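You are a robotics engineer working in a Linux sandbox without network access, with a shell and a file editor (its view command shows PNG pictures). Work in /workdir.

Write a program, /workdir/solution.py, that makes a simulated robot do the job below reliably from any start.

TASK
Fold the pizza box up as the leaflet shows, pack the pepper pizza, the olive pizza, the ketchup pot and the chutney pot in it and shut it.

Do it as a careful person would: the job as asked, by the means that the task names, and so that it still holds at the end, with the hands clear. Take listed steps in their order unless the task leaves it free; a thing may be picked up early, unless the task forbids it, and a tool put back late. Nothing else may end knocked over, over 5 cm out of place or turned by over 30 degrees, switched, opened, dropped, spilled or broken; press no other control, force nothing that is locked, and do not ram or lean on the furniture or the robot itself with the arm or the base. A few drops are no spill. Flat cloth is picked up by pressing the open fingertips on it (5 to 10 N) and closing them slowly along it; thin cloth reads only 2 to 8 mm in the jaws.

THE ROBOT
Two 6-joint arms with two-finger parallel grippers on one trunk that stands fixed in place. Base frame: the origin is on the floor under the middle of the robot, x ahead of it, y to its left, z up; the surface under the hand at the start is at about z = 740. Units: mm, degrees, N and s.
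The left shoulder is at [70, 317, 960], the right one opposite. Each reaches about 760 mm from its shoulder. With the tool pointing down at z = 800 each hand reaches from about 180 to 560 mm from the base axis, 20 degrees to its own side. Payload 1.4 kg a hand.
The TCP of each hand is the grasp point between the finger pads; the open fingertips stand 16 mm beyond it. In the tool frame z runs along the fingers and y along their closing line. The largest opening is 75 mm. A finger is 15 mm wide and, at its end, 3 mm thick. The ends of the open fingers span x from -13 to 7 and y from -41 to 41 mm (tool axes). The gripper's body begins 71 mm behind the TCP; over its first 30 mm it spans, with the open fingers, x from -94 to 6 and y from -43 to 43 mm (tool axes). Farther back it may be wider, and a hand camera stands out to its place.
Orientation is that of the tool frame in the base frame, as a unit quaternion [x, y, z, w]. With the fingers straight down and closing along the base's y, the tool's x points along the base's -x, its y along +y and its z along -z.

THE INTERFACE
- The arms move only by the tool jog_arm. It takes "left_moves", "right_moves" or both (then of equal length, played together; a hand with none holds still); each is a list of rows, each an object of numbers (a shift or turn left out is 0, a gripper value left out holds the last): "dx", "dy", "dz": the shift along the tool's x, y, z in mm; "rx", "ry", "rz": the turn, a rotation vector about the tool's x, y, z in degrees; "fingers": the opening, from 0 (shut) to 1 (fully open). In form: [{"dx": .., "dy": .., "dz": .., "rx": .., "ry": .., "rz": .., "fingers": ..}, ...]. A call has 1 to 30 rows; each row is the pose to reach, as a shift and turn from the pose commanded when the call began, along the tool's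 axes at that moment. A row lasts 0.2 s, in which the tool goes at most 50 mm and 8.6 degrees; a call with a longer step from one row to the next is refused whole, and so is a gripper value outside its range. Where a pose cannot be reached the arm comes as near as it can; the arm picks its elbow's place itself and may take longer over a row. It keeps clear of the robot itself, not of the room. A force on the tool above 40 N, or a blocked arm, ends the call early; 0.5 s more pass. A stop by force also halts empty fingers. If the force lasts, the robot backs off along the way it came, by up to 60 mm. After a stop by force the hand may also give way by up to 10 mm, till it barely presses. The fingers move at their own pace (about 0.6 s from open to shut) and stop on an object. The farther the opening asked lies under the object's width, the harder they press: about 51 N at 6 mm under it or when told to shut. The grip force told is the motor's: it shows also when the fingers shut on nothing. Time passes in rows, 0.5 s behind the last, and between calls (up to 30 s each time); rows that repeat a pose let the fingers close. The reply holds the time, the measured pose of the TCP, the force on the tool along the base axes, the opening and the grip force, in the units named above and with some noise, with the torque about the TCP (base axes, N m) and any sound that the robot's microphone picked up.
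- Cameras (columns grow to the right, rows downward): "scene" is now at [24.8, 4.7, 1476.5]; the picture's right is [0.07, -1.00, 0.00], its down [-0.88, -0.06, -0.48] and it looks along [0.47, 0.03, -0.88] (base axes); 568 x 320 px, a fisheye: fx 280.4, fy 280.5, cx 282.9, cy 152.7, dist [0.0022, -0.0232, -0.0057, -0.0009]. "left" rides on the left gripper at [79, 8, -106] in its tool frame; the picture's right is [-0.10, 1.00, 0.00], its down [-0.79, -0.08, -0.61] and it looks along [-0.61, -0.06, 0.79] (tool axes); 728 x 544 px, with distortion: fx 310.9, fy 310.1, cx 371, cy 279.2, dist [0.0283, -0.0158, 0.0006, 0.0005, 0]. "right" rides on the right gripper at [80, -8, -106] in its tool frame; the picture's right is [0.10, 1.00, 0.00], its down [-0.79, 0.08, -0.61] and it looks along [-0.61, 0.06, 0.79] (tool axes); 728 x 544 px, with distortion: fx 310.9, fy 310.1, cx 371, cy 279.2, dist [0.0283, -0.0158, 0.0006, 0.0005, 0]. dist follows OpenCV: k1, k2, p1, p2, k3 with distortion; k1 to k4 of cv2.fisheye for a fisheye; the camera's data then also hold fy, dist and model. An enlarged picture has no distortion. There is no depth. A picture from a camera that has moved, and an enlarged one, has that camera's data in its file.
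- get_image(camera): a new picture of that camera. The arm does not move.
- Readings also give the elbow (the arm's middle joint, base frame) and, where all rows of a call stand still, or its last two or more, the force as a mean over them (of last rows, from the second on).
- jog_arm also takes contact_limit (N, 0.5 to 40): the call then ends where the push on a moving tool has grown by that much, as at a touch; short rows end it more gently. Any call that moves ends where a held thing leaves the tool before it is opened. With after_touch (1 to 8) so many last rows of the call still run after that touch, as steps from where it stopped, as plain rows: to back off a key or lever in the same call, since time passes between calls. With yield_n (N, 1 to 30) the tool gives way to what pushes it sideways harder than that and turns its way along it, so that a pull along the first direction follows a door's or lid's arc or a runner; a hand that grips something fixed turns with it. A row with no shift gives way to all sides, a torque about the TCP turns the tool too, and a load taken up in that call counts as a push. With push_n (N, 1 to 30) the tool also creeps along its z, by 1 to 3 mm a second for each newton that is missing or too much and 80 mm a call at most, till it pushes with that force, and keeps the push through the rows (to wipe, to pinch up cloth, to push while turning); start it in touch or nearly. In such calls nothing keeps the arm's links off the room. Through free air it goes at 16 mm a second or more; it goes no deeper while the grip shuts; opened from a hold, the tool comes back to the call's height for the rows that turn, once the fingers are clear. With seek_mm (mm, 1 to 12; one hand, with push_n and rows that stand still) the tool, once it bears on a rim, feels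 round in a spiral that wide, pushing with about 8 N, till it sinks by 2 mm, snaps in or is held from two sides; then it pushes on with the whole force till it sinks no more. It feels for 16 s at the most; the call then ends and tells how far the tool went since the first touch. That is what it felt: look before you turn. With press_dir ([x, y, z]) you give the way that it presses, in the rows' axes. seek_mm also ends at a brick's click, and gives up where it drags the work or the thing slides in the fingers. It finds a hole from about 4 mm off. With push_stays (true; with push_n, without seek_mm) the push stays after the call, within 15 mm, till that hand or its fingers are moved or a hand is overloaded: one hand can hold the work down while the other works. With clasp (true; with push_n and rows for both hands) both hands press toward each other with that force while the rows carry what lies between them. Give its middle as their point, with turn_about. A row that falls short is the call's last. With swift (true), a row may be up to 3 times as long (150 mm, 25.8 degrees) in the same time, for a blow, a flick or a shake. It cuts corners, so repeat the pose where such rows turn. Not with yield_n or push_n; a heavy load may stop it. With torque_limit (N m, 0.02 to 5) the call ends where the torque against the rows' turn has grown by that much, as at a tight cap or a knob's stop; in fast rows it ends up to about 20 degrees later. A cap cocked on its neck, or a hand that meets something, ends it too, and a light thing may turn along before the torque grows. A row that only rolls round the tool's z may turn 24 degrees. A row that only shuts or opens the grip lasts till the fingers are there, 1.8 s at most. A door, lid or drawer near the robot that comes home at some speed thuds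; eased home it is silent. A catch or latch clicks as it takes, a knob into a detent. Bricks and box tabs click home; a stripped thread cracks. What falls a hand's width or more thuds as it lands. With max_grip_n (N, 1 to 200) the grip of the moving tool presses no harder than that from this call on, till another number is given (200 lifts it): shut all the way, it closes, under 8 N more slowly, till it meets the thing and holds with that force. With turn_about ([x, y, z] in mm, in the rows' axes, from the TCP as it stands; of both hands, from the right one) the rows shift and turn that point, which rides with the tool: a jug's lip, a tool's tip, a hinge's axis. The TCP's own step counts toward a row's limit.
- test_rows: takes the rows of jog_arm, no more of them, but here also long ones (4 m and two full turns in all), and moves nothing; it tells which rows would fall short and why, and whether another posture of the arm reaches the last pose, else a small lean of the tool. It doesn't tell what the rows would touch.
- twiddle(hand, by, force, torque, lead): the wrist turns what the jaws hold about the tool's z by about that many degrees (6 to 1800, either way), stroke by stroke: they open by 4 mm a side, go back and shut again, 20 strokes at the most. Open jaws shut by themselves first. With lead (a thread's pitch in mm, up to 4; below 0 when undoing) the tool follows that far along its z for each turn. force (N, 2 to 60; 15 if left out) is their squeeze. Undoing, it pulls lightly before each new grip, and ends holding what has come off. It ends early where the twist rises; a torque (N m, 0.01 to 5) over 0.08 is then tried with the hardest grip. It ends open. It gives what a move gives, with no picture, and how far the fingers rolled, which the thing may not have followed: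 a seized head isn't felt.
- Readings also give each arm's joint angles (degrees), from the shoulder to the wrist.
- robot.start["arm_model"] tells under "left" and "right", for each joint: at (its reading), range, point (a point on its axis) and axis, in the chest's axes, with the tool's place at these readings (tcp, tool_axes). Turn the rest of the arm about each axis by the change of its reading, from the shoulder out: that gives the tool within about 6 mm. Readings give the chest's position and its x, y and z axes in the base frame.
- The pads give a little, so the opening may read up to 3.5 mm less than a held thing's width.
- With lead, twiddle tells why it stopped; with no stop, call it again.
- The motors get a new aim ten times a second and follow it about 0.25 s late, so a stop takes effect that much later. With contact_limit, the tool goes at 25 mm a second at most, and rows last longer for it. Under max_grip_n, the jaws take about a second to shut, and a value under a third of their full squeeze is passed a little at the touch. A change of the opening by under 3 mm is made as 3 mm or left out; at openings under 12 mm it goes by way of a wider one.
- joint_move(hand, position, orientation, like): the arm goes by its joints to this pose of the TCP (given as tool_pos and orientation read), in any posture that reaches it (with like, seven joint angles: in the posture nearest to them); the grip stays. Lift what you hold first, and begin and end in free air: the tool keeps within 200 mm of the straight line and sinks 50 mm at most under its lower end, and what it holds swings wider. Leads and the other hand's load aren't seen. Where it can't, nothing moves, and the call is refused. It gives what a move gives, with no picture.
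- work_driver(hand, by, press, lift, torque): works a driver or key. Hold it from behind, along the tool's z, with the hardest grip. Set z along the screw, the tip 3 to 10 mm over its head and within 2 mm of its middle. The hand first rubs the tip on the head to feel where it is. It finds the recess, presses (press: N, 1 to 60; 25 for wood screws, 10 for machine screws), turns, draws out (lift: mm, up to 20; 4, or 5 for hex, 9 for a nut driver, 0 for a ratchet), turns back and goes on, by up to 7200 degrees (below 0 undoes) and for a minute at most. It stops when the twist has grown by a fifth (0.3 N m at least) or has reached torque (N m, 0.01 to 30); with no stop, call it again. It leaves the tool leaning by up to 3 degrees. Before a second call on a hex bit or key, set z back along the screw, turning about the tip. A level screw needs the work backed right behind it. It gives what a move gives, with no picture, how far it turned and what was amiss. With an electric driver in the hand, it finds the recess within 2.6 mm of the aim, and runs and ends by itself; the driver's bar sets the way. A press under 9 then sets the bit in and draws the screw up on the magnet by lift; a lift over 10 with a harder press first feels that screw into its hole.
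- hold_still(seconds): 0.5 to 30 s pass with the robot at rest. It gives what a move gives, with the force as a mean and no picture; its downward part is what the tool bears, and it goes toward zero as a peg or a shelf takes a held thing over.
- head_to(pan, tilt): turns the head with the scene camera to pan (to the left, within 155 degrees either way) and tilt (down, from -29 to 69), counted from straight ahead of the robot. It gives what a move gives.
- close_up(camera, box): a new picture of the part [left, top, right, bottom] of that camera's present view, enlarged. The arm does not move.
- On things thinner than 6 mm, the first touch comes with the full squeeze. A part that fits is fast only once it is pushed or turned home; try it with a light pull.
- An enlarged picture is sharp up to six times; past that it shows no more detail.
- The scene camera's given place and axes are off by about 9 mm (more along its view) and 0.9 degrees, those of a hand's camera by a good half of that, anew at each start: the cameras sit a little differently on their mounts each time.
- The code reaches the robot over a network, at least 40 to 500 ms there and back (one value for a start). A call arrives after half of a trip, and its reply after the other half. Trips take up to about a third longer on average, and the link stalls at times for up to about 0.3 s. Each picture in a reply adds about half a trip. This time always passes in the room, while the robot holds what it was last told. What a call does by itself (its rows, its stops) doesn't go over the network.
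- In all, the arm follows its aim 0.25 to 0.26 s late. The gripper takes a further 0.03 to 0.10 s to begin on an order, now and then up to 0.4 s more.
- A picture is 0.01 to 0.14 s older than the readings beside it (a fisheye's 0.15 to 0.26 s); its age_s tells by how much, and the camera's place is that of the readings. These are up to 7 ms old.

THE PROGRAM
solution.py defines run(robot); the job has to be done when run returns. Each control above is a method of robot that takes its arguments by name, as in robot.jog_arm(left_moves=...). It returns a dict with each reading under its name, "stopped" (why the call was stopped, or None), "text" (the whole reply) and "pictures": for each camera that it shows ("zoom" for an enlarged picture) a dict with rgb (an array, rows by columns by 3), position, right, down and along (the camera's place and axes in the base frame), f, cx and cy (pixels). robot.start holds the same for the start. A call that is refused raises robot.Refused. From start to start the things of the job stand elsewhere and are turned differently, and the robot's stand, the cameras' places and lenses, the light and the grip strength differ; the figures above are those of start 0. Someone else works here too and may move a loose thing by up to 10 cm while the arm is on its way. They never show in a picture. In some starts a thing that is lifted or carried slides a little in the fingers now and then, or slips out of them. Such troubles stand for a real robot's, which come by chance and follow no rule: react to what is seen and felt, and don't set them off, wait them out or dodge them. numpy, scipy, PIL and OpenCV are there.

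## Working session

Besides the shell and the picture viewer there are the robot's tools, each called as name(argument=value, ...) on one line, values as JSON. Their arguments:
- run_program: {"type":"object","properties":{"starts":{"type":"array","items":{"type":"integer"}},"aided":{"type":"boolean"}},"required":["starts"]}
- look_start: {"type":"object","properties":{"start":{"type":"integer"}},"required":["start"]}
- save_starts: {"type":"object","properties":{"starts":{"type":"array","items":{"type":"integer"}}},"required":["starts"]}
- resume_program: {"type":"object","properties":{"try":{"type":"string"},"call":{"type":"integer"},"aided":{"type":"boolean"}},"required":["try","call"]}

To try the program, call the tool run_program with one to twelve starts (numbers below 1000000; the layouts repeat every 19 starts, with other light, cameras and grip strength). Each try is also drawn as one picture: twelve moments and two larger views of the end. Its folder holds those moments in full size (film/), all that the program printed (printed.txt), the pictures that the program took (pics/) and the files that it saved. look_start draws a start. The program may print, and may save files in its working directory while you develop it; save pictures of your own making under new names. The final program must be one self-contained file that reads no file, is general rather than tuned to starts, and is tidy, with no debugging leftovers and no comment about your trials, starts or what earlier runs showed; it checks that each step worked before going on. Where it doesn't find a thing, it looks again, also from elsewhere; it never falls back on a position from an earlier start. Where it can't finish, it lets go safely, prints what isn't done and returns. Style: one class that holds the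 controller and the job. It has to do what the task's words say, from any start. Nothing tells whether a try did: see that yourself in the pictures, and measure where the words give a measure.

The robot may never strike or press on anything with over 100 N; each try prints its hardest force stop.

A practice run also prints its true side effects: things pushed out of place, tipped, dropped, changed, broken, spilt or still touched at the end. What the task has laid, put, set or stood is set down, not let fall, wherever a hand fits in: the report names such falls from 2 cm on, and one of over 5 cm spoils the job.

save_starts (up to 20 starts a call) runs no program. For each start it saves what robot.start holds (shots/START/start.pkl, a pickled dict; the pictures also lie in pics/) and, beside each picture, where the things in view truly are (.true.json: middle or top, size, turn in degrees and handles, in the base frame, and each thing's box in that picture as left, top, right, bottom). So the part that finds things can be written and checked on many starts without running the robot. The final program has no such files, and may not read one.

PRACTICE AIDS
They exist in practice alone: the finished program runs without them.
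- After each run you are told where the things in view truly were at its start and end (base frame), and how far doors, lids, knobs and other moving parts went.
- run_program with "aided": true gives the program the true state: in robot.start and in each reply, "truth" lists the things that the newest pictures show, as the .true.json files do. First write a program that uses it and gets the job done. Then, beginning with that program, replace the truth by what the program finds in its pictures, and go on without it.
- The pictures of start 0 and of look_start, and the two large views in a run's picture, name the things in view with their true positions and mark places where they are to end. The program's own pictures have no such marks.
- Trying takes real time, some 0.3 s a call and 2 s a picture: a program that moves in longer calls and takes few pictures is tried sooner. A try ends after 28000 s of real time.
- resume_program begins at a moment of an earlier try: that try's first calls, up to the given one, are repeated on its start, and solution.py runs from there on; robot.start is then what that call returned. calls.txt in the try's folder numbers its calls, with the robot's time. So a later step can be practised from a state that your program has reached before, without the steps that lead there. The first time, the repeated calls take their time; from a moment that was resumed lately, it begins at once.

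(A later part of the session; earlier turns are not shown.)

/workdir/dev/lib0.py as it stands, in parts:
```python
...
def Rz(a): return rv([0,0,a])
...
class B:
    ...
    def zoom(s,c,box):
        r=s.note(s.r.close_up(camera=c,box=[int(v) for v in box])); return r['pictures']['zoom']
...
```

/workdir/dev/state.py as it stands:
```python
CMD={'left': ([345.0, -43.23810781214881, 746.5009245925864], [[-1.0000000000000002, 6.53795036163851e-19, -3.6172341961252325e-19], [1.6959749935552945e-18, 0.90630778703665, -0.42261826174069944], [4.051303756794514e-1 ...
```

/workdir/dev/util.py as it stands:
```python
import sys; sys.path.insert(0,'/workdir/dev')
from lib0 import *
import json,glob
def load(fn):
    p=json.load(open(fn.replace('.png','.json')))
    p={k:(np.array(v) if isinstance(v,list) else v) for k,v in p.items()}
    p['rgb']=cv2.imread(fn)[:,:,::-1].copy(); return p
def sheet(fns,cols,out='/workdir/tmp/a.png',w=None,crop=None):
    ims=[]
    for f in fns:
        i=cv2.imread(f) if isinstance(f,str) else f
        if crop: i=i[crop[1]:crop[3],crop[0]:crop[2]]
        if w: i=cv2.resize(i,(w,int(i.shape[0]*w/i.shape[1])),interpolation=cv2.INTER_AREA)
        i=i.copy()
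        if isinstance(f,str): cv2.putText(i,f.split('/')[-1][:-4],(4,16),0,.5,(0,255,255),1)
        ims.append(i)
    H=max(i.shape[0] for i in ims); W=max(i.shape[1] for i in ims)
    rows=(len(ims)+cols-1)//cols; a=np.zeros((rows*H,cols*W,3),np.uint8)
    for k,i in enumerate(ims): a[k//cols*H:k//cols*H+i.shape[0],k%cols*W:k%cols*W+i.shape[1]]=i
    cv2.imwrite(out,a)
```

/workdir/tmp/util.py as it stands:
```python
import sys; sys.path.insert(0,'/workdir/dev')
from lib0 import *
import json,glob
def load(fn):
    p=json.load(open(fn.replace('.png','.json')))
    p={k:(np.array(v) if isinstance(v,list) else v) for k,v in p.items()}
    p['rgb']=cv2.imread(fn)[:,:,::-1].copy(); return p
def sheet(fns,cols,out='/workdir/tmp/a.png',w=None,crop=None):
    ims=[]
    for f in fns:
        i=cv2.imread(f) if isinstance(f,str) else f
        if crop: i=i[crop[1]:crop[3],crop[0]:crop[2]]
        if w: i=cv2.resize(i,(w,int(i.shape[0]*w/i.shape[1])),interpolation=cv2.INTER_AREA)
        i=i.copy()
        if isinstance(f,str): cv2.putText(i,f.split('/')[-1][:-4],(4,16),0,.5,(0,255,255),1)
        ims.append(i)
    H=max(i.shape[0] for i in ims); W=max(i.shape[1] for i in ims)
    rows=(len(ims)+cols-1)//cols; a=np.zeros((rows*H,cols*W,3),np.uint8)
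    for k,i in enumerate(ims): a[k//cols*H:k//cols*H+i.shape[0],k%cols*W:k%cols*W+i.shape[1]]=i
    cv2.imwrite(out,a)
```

```bash
cd /workdir
cat > tmp/m.py <<'E'
from util import *
from collections import defaultdict
D=defaultdict(list)
for s in range(19):
    T={}
    for c in ['scene','left','right']:
        for x in json.load(open(f'shots/{s}/pics/000_{c}.true.json'))['things']: T[x['name']]=x
    b=T['pizza box']
    P=np.array(T['pizza box back wall']['pivot'])-T['pizza box front wall']['pivot'] if 'pizza box front wall' in T else None
    far=T.get('pizza box lid flap',T['pizza box lid']); v=np.array(far['pivot'])-b['centre']
    yaw=np.degrees(np.arctan2(v[1],v[0]))-90
    R=Rz(yaw)
    for n,t in T.items():
        if 'pivot' in t:
            D[n].append(np.r_[R.T@(np.array(t['pivot'])-b['centre']),R.T@(np.array(t['centre'])-b['centre'])])
for n,v in D.items(): print(n,len(v),np.mean(v,0)[[0,1,3,4]])
im=cv2.imread('tmp/blank.png').astype(float)
m=((im[...,0]-im[...,2]>0)&(im[...,0]>150)).astype(np.uint8); m[:56]=0
n,l,st,_=cv2.connectedComponentsWithStats(m); k=1+np.argmax(st[1:,4])
cs,_=cv2.findContours((l==k).astype(np.uint8),cv2.RETR_LIST,cv2.CHAIN_APPROX_NONE)
cs=sorted(cs,key=len)[::-1][:3]
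sl=[c[:,0].mean(0) for c in cs[1:]]; d=sl[1]-sl[0]; d*=np.sign(d[1]); d/=np.linalg.norm(d); e=np.array([d[1],-d[0]]); o=(sl[0]+sl[1])/2
for c in cs:
    a=cv2.approxPolyDP(c,1.3,True)[:,0]-o
    print([(round(x,1),round(y,1)) for x,y in zip((a@d*.4).tolist(),(a@e*.4).tolist())])
E
python3 tmp/m.py
```

```text
Traceback (most recent call last):
  File "/workdir/tmp/m.py", line 10, in <module>
    far=T.get('pizza box lid flap',T['pizza box lid']); v=np.array(far['pivot'])-b['centre']
                                   ~^^^^^^^^^^^^^^^^^
KeyError: 'pizza box lid'
```

```bash
cd /workdir; sed -i "s/far=T.get('pizza box lid flap',T\['pizza box lid'\]); v=np.array(far\['pivot'\])-b\['centre'\]/far=T.get('pizza box lid flap',T.get('pizza box lid',T['pizza box back wall'])); v=np.array(far['pivot'])-T.get('pizza box inner wall',T['pizza box front wall'])['pivot']/" tmp/m.py; python3 tmp/m.py
```

```text
Traceback (most recent call last):
  File "/workdir/tmp/m.py", line 10, in <module>
    far=T.get('pizza box lid flap',T.get('pizza box lid',T['pizza box back wall'])); v=np.array(far['pivot'])-T.get('pizza box inner wall',T['pizza box front wall'])['pivot']
                                                                                                                                           ~^^^^^^^^^^^^^^^^^^^^^^^^
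KeyError: 'pizza box front wall'
```

```bash
cd /workdir; python3 - <<'E'
s=open('tmp/m.py').read().split('\n')
i=[k for k,l in enumerate(s) if l.startswith('    far=')][0]
s[i]="    A=[t['pivot'] for n,t in T.items() if n[10:] in ('inner wall','wall top','front wall','back wall','lid','lid flap')]+[b['centre']]; A=np.array(A); A=A[np.argsort(A@Rz(b['yaw'])[:,1])]; v=A[-1]-A[0]"
open('tmp/m.py','w').write('\n'.join(s))
E
python3 tmp/m.py
```

```text
pizza box right back ear 15 [127.39  93.06 126.69 121.24]
pizza box back wall 19 [  0.03  96.6   -0.02 121.8 ]
pizza box right side 18 [101.67  -0.   126.78  -0.02]
pizza box right lid wing 7 [ 97.08 238.37 116.75 241.96]
pizza box lid 10 [ -0.02 146.69  -0.02 238.3 ]
pizza box left back ear 12 [-127.2    93.35 -126.44  121.18]
pizza box left side 17 [-101.52    0.09 -126.57   -0.08]
pizza box left lid wing 3 [ -97.23  238.2  -116.87  241.72]
pizza box right front ear 18 [ 127.31  -93.2   126.52 -122.47]
pizza box front wall 18 [  -0.01  -96.63    0.03 -121.71]
pizza box wall top 17 [  -0.05 -146.53   -0.   -149.98]
pizza box inner wall 15 [   0.13 -153.25   -0.02 -177.88]
pizza box left front ear 11 [-127.06  -92.98 -126.46 -122.45]
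[(-80.4, 453.6), (-81.2, 453.2), (-91.9, 414.5), (-93.1, 413.0), (-95.5, 413.0), (-97.9, 411.4), (-98.0, 406.2), (-99.2, 405.1), (-121.0, 397.0), (-138.7, 389.3), (-138.0, 283.3), (-129.9, 267.1), (-121.3, 254.2), (-113.4, 245.7), (-106.3, 240.8), (-103.5, 239.5), (-97.5, 238.6), (-96.8, 237.8), (-96.8, 233.4), (-100.9, 231.9), (-100.0, 185.0), (-100.5, 181.1), (-101.3, 180.3), (-103.3, 180.3), (-104.1, 181.1), (-104.8, 235.5), (-138.0, 235.7), (-139.2, 234.5), (-147.9, 217.0), (-147.7, 181.0), (-149.3, 179.9), (-149.8, 176.3), (-149.0, 28.6), (-148.3, -3.0), (-146.3, -4.6), (-146.2, -42.6), (-136.1, -61.2), (-103.3, -61.3), (-102.7, -49.3), (-103.1, -4.1), (-100.7, -3.4), (-99.5, -4.6), (-99.6, -8.2), (-100.8, -11.4), (-100.4, -55.4), (-96.8, -55.8), (-96.0, -57.5), (-95.2, -81.1), (-92.8, -107.9), (-72.0, -108.3), (-69.3, -111.1), (-40.1, -111.2), (-36.8, -108.4), (37.2, -108.0), (39.9, -110.9), (41.5, -111.3), (70.3, -111.0), (72.8, -108.2), (93.6, -108.2), (94.5, -104.2), (96.8, -56.2), (97.7, -55.4), (100.9, -55.5), (100.8, -11.5), (99.3, -6.6), (100.1, -5.9), (100.1, -3.9), (102.1, -3.1), (103.3, -6.7), (102.8, -57.5), (103.6, -61.1), (136.4, -61.3), (144.2, -46.6), (147.9, 179.4), (146.3, 180.2), (146.1, 215.8), (136.4, 235.2), (102.8, 235.3), (102.1, 217.7), (102.7, 180.5), (100.3, 179.8), (99.9, 181.8), (98.8, 183.0), (98.8, 232.2), (96.0, 232.2), (95.2, 233.1), (95.7, 238.2), (102.9, 239.7), (109.0, 243.6), (118.7, 253.5), (127.8, 267.3), (135.6, 283.2), (135.3, 388.8), (96.4, 404.3), (94.8, 405.5), (94.9, 411.1), (93.7, 412.3), (90.1, 412.0), (88.6, 414.0), (82.1, 438.1), (77.2, 453.0)]
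[(36.6, 2.0), (41.8, 2.7), (72.6, 2.6), (73.3, -1.8), (72.1, -2.6), (37.3, -2.4), (36.5, -1.6)]
[(-73.4, 1.4), (-72.6, 2.6), (-37.4, 2.4), (-36.6, 1.6), (-36.7, -2.0), (-43.5, -2.7), (-70.3, -2.7), (-73.1, -1.8)]
```

```bash
cd /workdir && ls && cat dev/lib0.py && cat dev/util.py && cat dev/e3.py && cat tmp/v.py
```

```text
dev
mk.sh
pics
runs
shots
solution.py
start0
tmp
import numpy as np, cv2, pickle, time
from scipy.spatial.transform import Rotation as Rot
np.set_printoptions(precision=2,suppress=True,linewidth=200)
def rv(v): return Rot.from_rotvec(np.radians(v)).as_matrix()
def vr(R): return np.degrees(Rot.from_matrix(R).as_rotvec())
DOWN=np.diag([-1.,1,-1])
def Rz(a): return rv([0,0,a])
def Rx(a): return rv([a,0,0])
def Ry(a): return rv([0,a,0])
class B:
    def __init__(s,robot):
        s.r=robot; s.last=robot.start; s.cmd={}; s.log=[]; s.T={}
        s.note(robot.start)
        if 'left_tool_pos' in robot.start:
            for h in ('left','right'): s.cmd[h]=s.meas(h)
    def note(s,r):
        if 'left_tool_pos' in r: s.last=r
        for t in r.get('truth',[]) or []: s.T[t['name']]=t
        return r
    def meas(s,h):
        return np.array(s.last[h+'_tool_pos'],float),Rot.from_quat(s.last[h+'_orientation']).as_matrix()
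    def rows(s,h,ps,f=None):
        p0,R0=s.cmd[h]; out=[]
        for p,R in ps:
            d=R0.T@(p-p0); w=vr(R0.T@R)
            row=dict(dx=d[0],dy=d[1],dz=d[2],rx=w[0],ry=w[1],rz=w[2])
            row={k:float(v) for k,v in row.items()}
            if f is not None: row['fingers']=float(f)
            out.append(row)
        return out
    def line(s,a,b,step=30,ang=7):
        (p0,R0),(p1,R1)=a,b; w=vr(R0.T@R1)
        n=int(max(1,np.ceil(np.linalg.norm(p1-p0)/step),np.ceil(np.linalg.norm(w)/ang)))
        return [(p0+(p1-p0)*i/n,R0@rv(w*i/n)) for i in range(1,n+1)]
    def path(s,h,ps,f=None,**kw):
        for i in range(0,len(ps),30):
            c=ps[i:i+30]
            r=s.note(s.r.jog_arm(**{h+'_moves':s.rows(h,c,f)},**kw))
            if r['stopped']:
                print('STOP',h,r['stopped']); s.cmd[h]=s.meas(h); return r
            s.cmd[h]=c[-1]
            s.log.append((dict(s.cmd),{k:v for k,v in r.items() if k not in('pictures','text')}))
        return r
    def go(s,h,p,R=None,f=None,step=30,ang=7,hold=0,**kw):
        if R is None: R=s.cmd[h][1]
        ps=s.line(s.cmd[h],(np.array(p,float),R),step,ang)
        return s.path(h,ps+[ps[-1]]*hold,f,**kw)
    def show(s,h,tag=''):
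        p,R=s.meas(h); cp,cR=s.cmd[h]
        print(tag,h,'t',s.last['time_s'],'p',p,'dp',p-cp,'dR',vr(R@cR.T),'F',s.last[h+'_contact_force'],'w',s.last[h+'_grip_width'],'q',s.last[h+'_joint angles'])
    def pic(s,c):
        r=s.note(s.r.get_image(camera=c)); return r['pictures'][c]
    def zoom(s,c,box):
        r=s.note(s.r.close_up(camera=c,box=[int(v) for v in box])); return r['pictures']['zoom']
    def head(s,pan,tilt): return s.note(s.r.head_to(pan=pan,tilt=tilt))
def proj(pic,P):
    P=np.atleast_2d(np.array(P,float)); R=np.array([pic['right'],pic['down'],pic['along']])
    c=(P-np.array(pic['position']))@R.T
    x,y=c[:,0]/c[:,2],c[:,1]/c[:,2]; k=pic.get('dist')
    if pic.get('model')=='fisheye':
        r=np.hypot(x,y)+1e-12; t=np.arctan2(np.hypot(c[:,0],c[:,1]),c[:,2]); td=t*(1+k[0]*t**2+k[1]*t**4+k[2]*t**6+k[3]*t**8)
        n=np.hypot(c[:,0],c[:,1])+1e-12; x,y=c[:,0]/n*td,c[:,1]/n*td
    elif k is not None:
        r2=x*x+y*y; g=1+k[0]*r2+k[1]*r2**2+k[4]*r2**3
        x,y=x*g+2*k[2]*x*y+k[3]*(r2+2*x*x),y*g+k[2]*(r2+2*y*y)+2*k[3]*x*y
    return np.stack([pic['f']*x+pic['cx'],pic.get('fy',pic['f'])*y+pic['cy']],1)
def frame(z,y):
    z=np.array(z,float); z/=np.linalg.norm(z); y=np.array(y,float); y-=z*(y@z); y/=np.linalg.norm(y)
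    return np.stack([np.cross(y,z),y,z],1)
SG={'left':-1,'right':1}
QLO=np.array([-148,-88,2,-88,2,-118.]);QHI=np.array([173,118,175,88,178,118.])
L1,L2,L3,L4,OFF,KNEE=264.0,252.3,73.8,166.5,44.0,13.77
def fk(h,q,links=False):
    s=SG[h]; R=Rz(s*q[0]); p=np.array([60,-300*s,960.])+R@[20,0,0]; P=[p]
    p=p+R@Ry(q[1])@[0,0,L1]; P.append(p)
    p=p+R@Ry(q[1]+q[2]-KNEE)@[0,0,L2]; P.append(p)
    R=R@Ry(q[1]+q[2]+q[3]); p=p+R@[0,0,L3]; P.append(p)
    R=R@Rx(s*(q[4]-90))@Rz(s*q[5])
    p=p+R@[OFF,0,L4]
    return (p,R,P) if links else (p,R)
def ik(h,p,R):
    s=SG[h]; W=p-R@[OFF,0,L4]-np.array([60,-300*s,960.])
    az=np.degrees(np.arctan2(W[1],W[0])); M=Rz(-az)@R
    pitch=np.degrees(np.arctan2(M[0,2],M[2,2]))%360
    q5=np.degrees(np.arcsin(-M[1,2]))
    N=Rx(-q5)@Ry(-pitch)@M; q6=np.degrees(np.arctan2(N[1,0],N[0,0]))
    r=np.hypot(W[0],W[1])-20-L3*np.sin(np.radians(pitch)); z=W[2]-L3*np.cos(np.radians(pitch))
    d=np.hypot(r,z); c=(d*d-L1*L1-L2*L2)/(2*L1*L2)
    if abs(c)>1: return None
    e=np.arccos(c); q2=np.degrees(np.arctan2(r,z)-np.arctan2(L2*np.sin(e),L1+L2*np.cos(e))); q3=np.degrees(e)+KNEE
    return np.array([s*az,q2,q3,pitch-q2-q3,90+s*q5,s*q6])
def margin(h,p,R):
    q=ik(h,p,R)
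    if q is None: return -99
    return min((q-QLO).min(),(QHI-q).min(),q[2]-KNEE-10)
def both(s,L,Rr,fl=None,fr=None,**kw):
    n=max(len(L),len(Rr)); L=L+[L[-1]]*(n-len(L)); Rr=Rr+[Rr[-1]]*(n-len(Rr))
    for i in range(0,n,30):
        a,c=L[i:i+30],Rr[i:i+30]
        r=s.note(s.r.jog_arm(left_moves=s.rows('left',a,fl),right_moves=s.rows('right',c,fr),**kw))
        if r['stopped']:
            print('STOP',r['stopped']); s.cmd={h:s.meas(h) for h in s.cmd}; return r
        s.cmd['left'],s.cmd['right']=a[-1],c[-1]
    return r
B.both=both
def tip(s,h,P,R=None,**kw):
    if R is None: R=s.cmd[h][1]
    return s.go(h,np.array(P,float)-R@[0,0,16],R,**kw)
B.tip=tip
def st(s,h,tag=''):
    p,R=s.meas(h); cp,cR=s.cmd[h]; t=p+R@[0,0,16]; c=cp+cR@[0,0,16]
    print(tag,h[0],'cmd',c.round(1),'tip',t.round(1),'dR',vr(R@cR.T).round(1),'F',s.last[h+'_contact_force'],s.ang())
B.st=st
def ang(s):
    T=s.T; o=' '.join(f"{n[10:].replace(' ','')}={t['now']:.0f}" for n,t in T.items() if abs(t.get('now',0))>0.5)
    return o+' box '+str(T['pizza box']['centre'])+str(T['pizza box']['yaw'])+' '+str(T['pizza box']['tilt']) if T else ''
B.ang=ang
def look(s,P,n=40):
    if not hasattr(s,'sc'): s.sc=s.pic('scene')
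    u=proj(s.sc,P)[0]; return s.zoom('scene',[u[0]-n,u[1]-n,u[0]+n,u[1]+n])
B.look=look
import sys; sys.path.insert(0,'/workdir/dev')
from lib0 import *
import json,glob
def load(fn):
    p=json.load(open(fn.replace('.png','.json')))
    p={k:(np.array(v) if isinstance(v,list) else v) for k,v in p.items()}
    p['rgb']=cv2.imread(fn)[:,:,::-1].copy(); return p
def sheet(fns,cols,out='/workdir/tmp/a.png',w=None,crop=None):
    ims=[]
    for f in fns:
        i=cv2.imread(f) if isinstance(f,str) else f
        if crop: i=i[crop[1]:crop[3],crop[0]:crop[2]]
        if w: i=cv2.resize(i,(w,int(i.shape[0]*w/i.shape[1])),interpolation=cv2.INTER_AREA)
        i=i.copy()
        if isinstance(f,str): cv2.putText(i,f.split('/')[-1][:-4],(4,16),0,.5,(0,255,255),1)
        ims.append(i)
    H=max(i.shape[0] for i in ims); W=max(i.shape[1] for i in ims)
    rows=(len(ims)+cols-1)//cols; a=np.zeros((rows*H,cols*W,3),np.uint8)
    for k,i in enumerate(ims): a[k//cols*H:k//cols*H+i.shape[0],k%cols*W:k%cols*W+i.shape[1]]=i
    cv2.imwrite(out,a)
def run(robot):
    b=B(robot)
    RL=Rx(-25)@DOWN
    R=Rx(14)@DOWN; lead=np.array([0,-37.5,16])
    b.go('right',np.array([346,-270,800])-R@lead,R,f=1)
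    b.head(-15,60)
    b.tip('left',[345,-50,900],RL,f=0); b.tip('left',[345,-50,770]); b.tip('left',[345,-50,732],step=8); b.st('left')
    b.look([346,-200,741],35)
    ey=b.T['pizza box']['centre'][1]-371
    def g(P,R=R,**kw):
        b.go('right',np.array(P)-R@lead,R,**kw); p,Rm=b.meas('right'); print(np.round(P,1),'f',(p+Rm@lead).round(1),'dR',vr(Rm@R.T).round(1),b.last['right_contact_force'],b.ang())
    g([346,ey-10,750]); g([346,ey-10,735],step=4)
    p,Rm=b.meas('right'); z0=(p+Rm@lead)[2]+.08*(b.last['right_contact_force'][2]-3)
    g([346,ey+30,z0-2],step=4)
    hy=b.T['pizza box']['centre'][1]-329
    def arc(a,Fr,Fp):
        c,s=np.cos(np.radians(a)),np.sin(np.radians(a))
        return np.array([346,hy-42*c+(Fr*c+Fp*s)/.45,z0+42*s+(-Fr*s+Fp*c)/2])
    for a in (5,10,15,20,25,30,40,50,60,75,90): g(arc(a,15,min(5,a/3)),R=Rx(14+min(a/2,15))@DOWN,step=3)
    b.look([346,-200,741],35)
    pickle.dump(b.log,open('log.pkl','wb'))
from util import *
import sys,os
d=sorted(glob.glob('/workdir/runs/*'),key=os.path.getmtime)[-1] if sys.argv[1]=='-' else glob.glob(f'/workdir/runs/{int(sys.argv[1]):03d}_*')[0]
pat=sys.argv[2].split(','); cols=int(sys.argv[3]); w=int(sys.argv[4])
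f=[x for x in sorted(glob.glob(d+'/pics/*.png')) if any(p in os.path.basename(x) for p in pat) and '000_' not in os.path.basename(x)]
if len(sys.argv)>5: f=eval('f['+sys.argv[5]+']')
print(d,len(f)); sheet(f,cols,w=w)
```

View /workdir/start0/pics/000_scene.png

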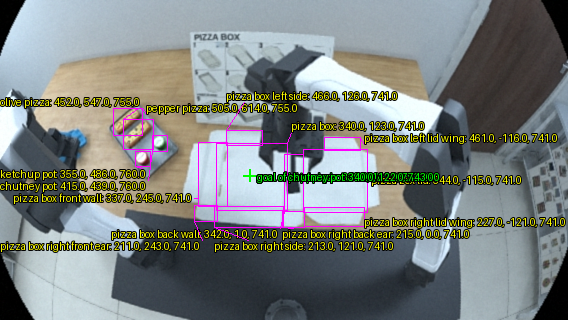

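```bash
cd /workdir && ls runs tmp dev pics shots/0 shots/0/pics runs/002*/pics | head -120; cat shots/0/pics/*scene.true.json | head -c 3000
```

```text
dev:
e1.py
e2.py
e3.py
e4.py
lib0.py
state.py
util.py

pics:

runs:
002_start0
003_start0
004_start0
005_start0
006_start0
007_start0
008_start0
009_start0
010_start0
011_start0
012_start0
013_start0

runs/002_start0/pics:
000_left.json
000_left.png
000_right.json
000_right.png
000_scene.json
000_scene.png
003_scene.json
003_scene.png
004_zoom.json
004_zoom.png
005_zoom.json
005_zoom.png
006_zoom.json
006_zoom.png
007_zoom.json
007_zoom.png
008_zoom.json
008_zoom.png

shots/0:
pics
start.pkl

shots/0/pics:
000_left.json
000_left.png
000_left.true.json
000_right.json
000_right.png
000_right.true.json
000_scene.json
000_scene.png
000_scene.true.json

tmp:
a.png
b.png
blank.png
k.py
m.py
tab.py
util.py
v.py
{"time_s": 0.0, "things": [{"name": "pizza box", "centre": [340.0, 123.0, 741.0], "size": [203.0, 193.0, 3.0], "yaw": -179.0, "tilt": 0, "foot_top_z": [740.0, 743.0], "box": [216, 143, 287, 210]}, {"name": "pepper pizza", "centre": [505.0, 614.0, 755.0], "size": [114.0, 52.0, 22.0], "yaw": -40.0, "tilt": 0, "foot_top_z": [744.0, 765.0], "box": [113, 108, 142, 135]}, {"name": "pizza box inside", "top": [340.0, 122.0, 743.0], "size": [176.0, 156.0], "yaw": -179.0}, {"name": "olive pizza", "centre": [452.0, 547.0, 755.0], "size": [114.0, 52.0, 22.0], "yaw": -36.0, "tilt": 0, "foot_top_z": [744.0, 765.0], "box": [123, 119, 153, 149]}, {"name": "ketchup pot", "centre": [355.0, 486.0, 760.0], "size": [46.0, 46.0, 32.0], "yaw": -38.0, "tilt": 0, "foot_top_z": [744.0, 776.0], "box": [135, 151, 150, 166]}, {"name": "chutney pot", "centre": [415.0, 439.0, 760.0], "size": [46.0, 46.0, 32.0], "yaw": -38.0, "tilt": 0, "foot_top_z":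 [744.0, 776.0], "box": [152, 135, 167, 151]}, {"name": "pizza box right back ear", "centre": [215.0, 0.0, 741.0], "handles": [[220.0, -22.0, 741.0]], "moves": "turns", "axis": [-1.0, -0.02, 0.0], "pivot": [214.0, 28.0, 741.0], "now": 0.0, "shut_open": [90.0, 0.0], "box": [282, 211, 304, 227]}, {"name": "pizza box back wall", "centre": [342.0, 1.0, 741.0], "moves": "turns", "axis": [-1.0, -0.02, 0.0], "pivot": [341.0, 27.0, 741.0], "now": -0.0, "shut_open": [90.0, 0.0], "box": [284, 154, 303, 211]}, {"name": "pizza box right side", "centre": [213.0, 121.0, 741.0], "moves": "turns", "axis": [-0.02, 1.0, 0.0], "pivot": [238.0, 121.0, 741.0], "now": 0.0, "shut_open": [90.0, 0.0], "box": [214, 206, 283, 227]}, {"name": "pizza box right lid wing", "centre": [227.0, -121.0, 741.0], "handles": [[213.0, -132.0, 741.0]], "moves": "turns", "axis": [-0.02, 1.0, 0.0], "pivot": [247.0, -117.0, 741.0], "now": 0.0, "shut_open": [90.0, 0.0], "box": [304, 207, 364, 226]}, {"name": "pizza box lid", "centre": [344.0, -115.0, 741.0], "moves": "turns", "axis": [-1.0, -0.02, 0.0], "pivot": [342.0, -23.0, 741.0], "now": 0.0, "shut_open": [90.0, 0.0], "box": [303, 149, 367, 212]}, {"name": "pizza box left back ear", "centre": [468.0, 4.0, 741.0], "handles": [[459.0, -17.0, 741.0]], "moves": "turns", "axis": [-1.0, -0.02, 0.0], "pivot": [468.0, 32.0, 741.0], "now": 0.0, "shut_open": [90.0, 0.0]}, {"name": "pizza box left side", "centre": [466.0, 126.0, 741.0], "moves": "turns", "axis": [0.02, -1.0, 0.0], "pivot": [441.0, 125.0, 741.0], "now": 0.0, "shut_open": [90.0, 0.0], "box": [226, 130, 262, 145]}, {"name": "pizza box left lid wing", "centre": [461.0, -116.0, 741.0], "handles": [[475.0, -127.0, 741.0]], "moves": "turns", "axis": [0.02, -1.0, 0.0], "pivot": [441.0, -113.0, 741.0], "now": 0.0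, "shut_open": [90.0, 0.0], "box": [324, 137, 360, 150]}, {"name": "pizza box right front ear", "centre": [211.0, 243.0, 741.0], "handles": [[215.0, 266.0, 741.0]], "moves": "turns", "axis": [1.0, 0.02, 0.0], "pivot": [211.0, 214.0, 741.0], "now": -0.0, "shut_open": [
```

```bash
cd /workdir/tmp && python -c "
from util import *
f=[glob.glob(f'/workdir/shots/{i}/pics/*scene.png')[0] for i in range(19)]
ims=[]
for i,x in enumerate(f):
    a=cv2.imread(x); cv2.putText(a,str(i),(10,30),0,1,(0,255,255),2); ims.append(a)
sheet(ims,4,w=480)
"
```

```text
(no output)
```

View /workdir/tmp/a.png

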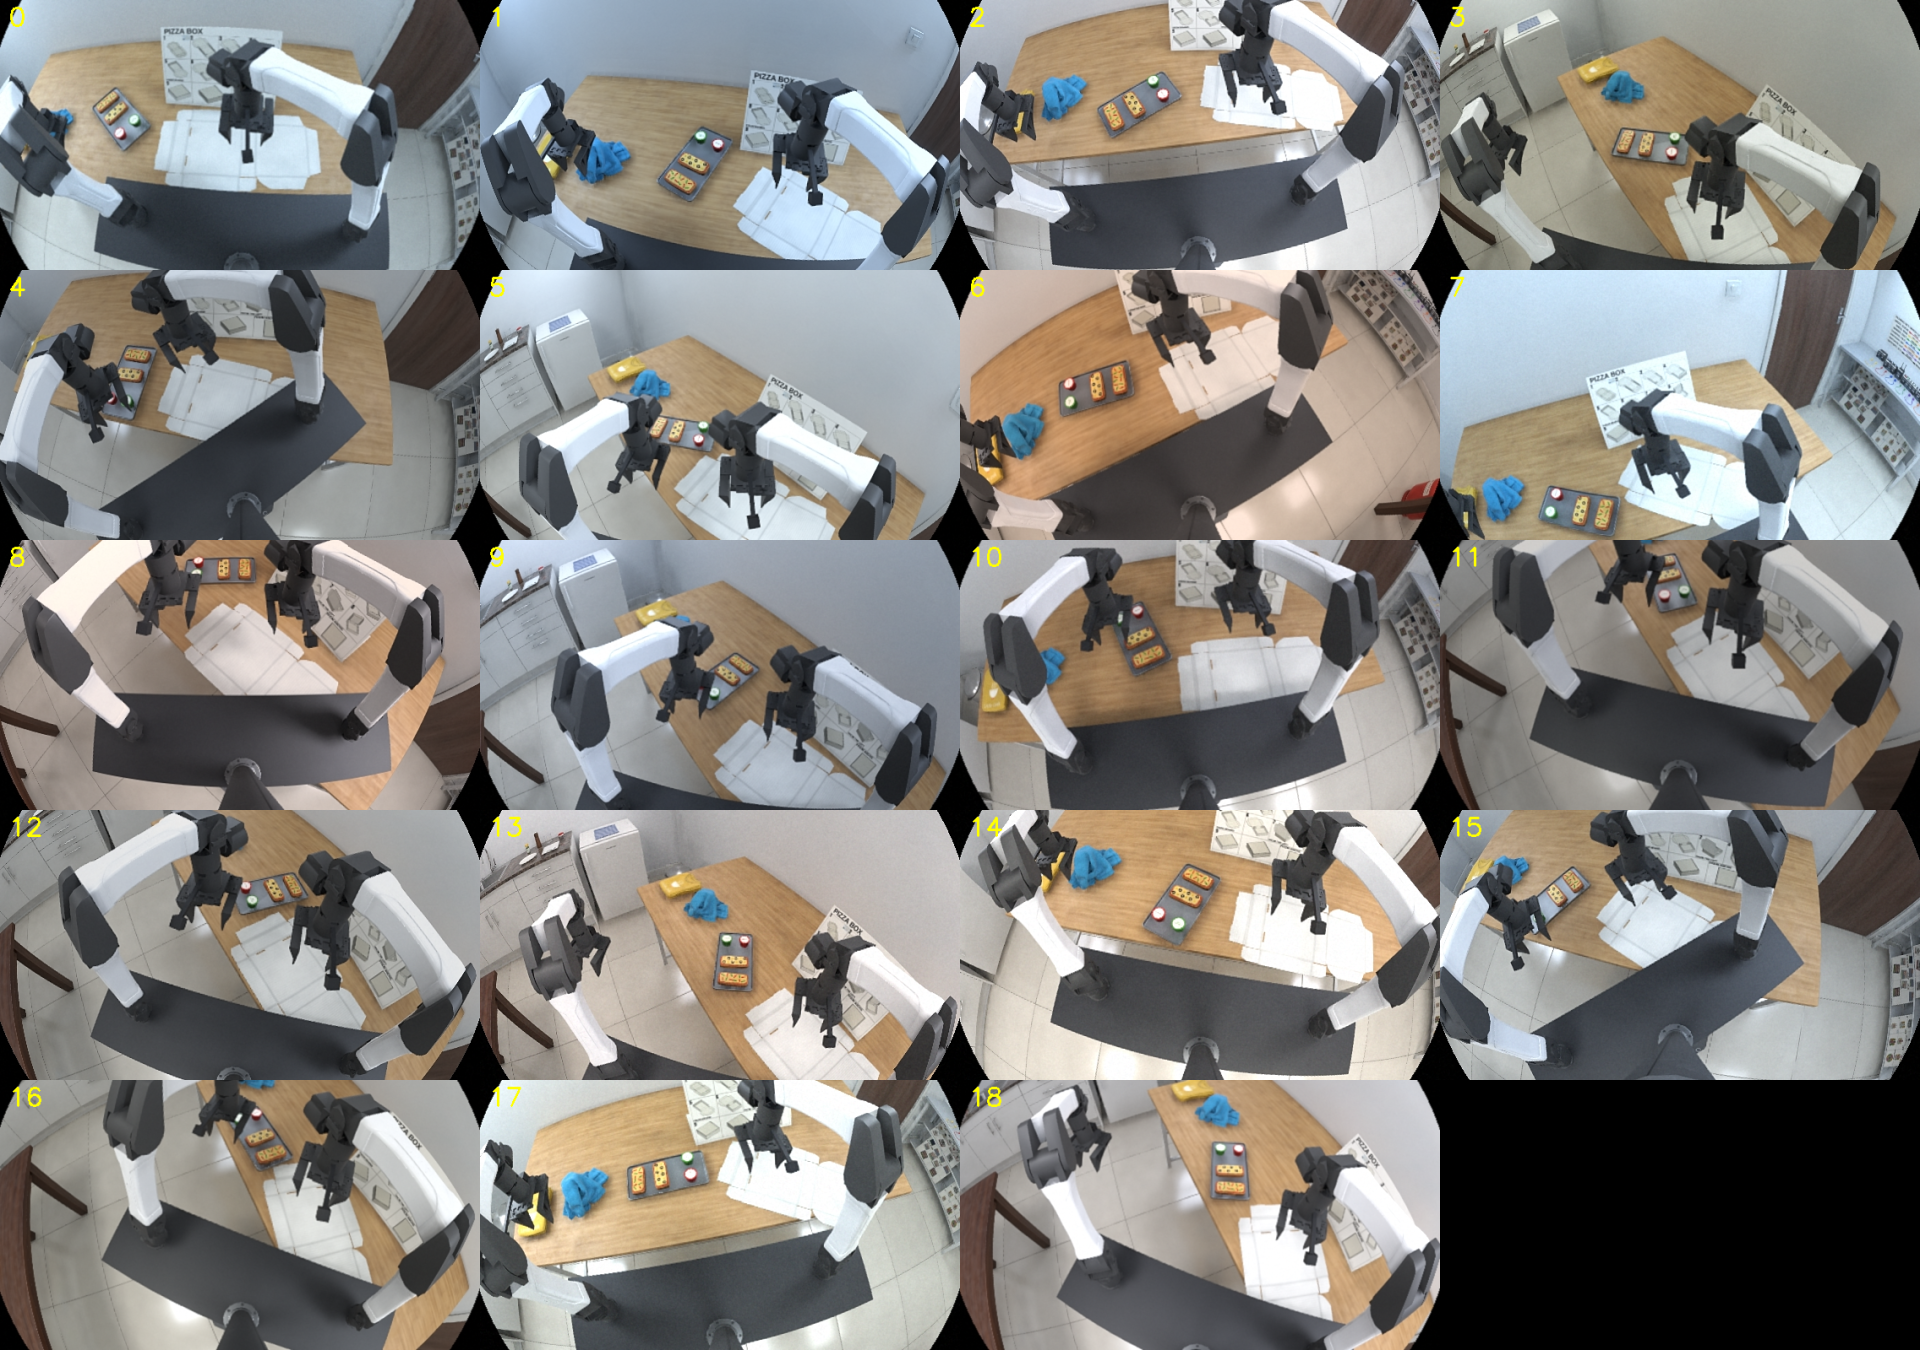

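```bash
cd /workdir/tmp && python -c "
from util import *
f=sorted(glob.glob('/workdir/runs/002*/pics/*zoom.png'))
sheet(f,3,out='b.png',w=568)
"
```

```text
(no output)
```

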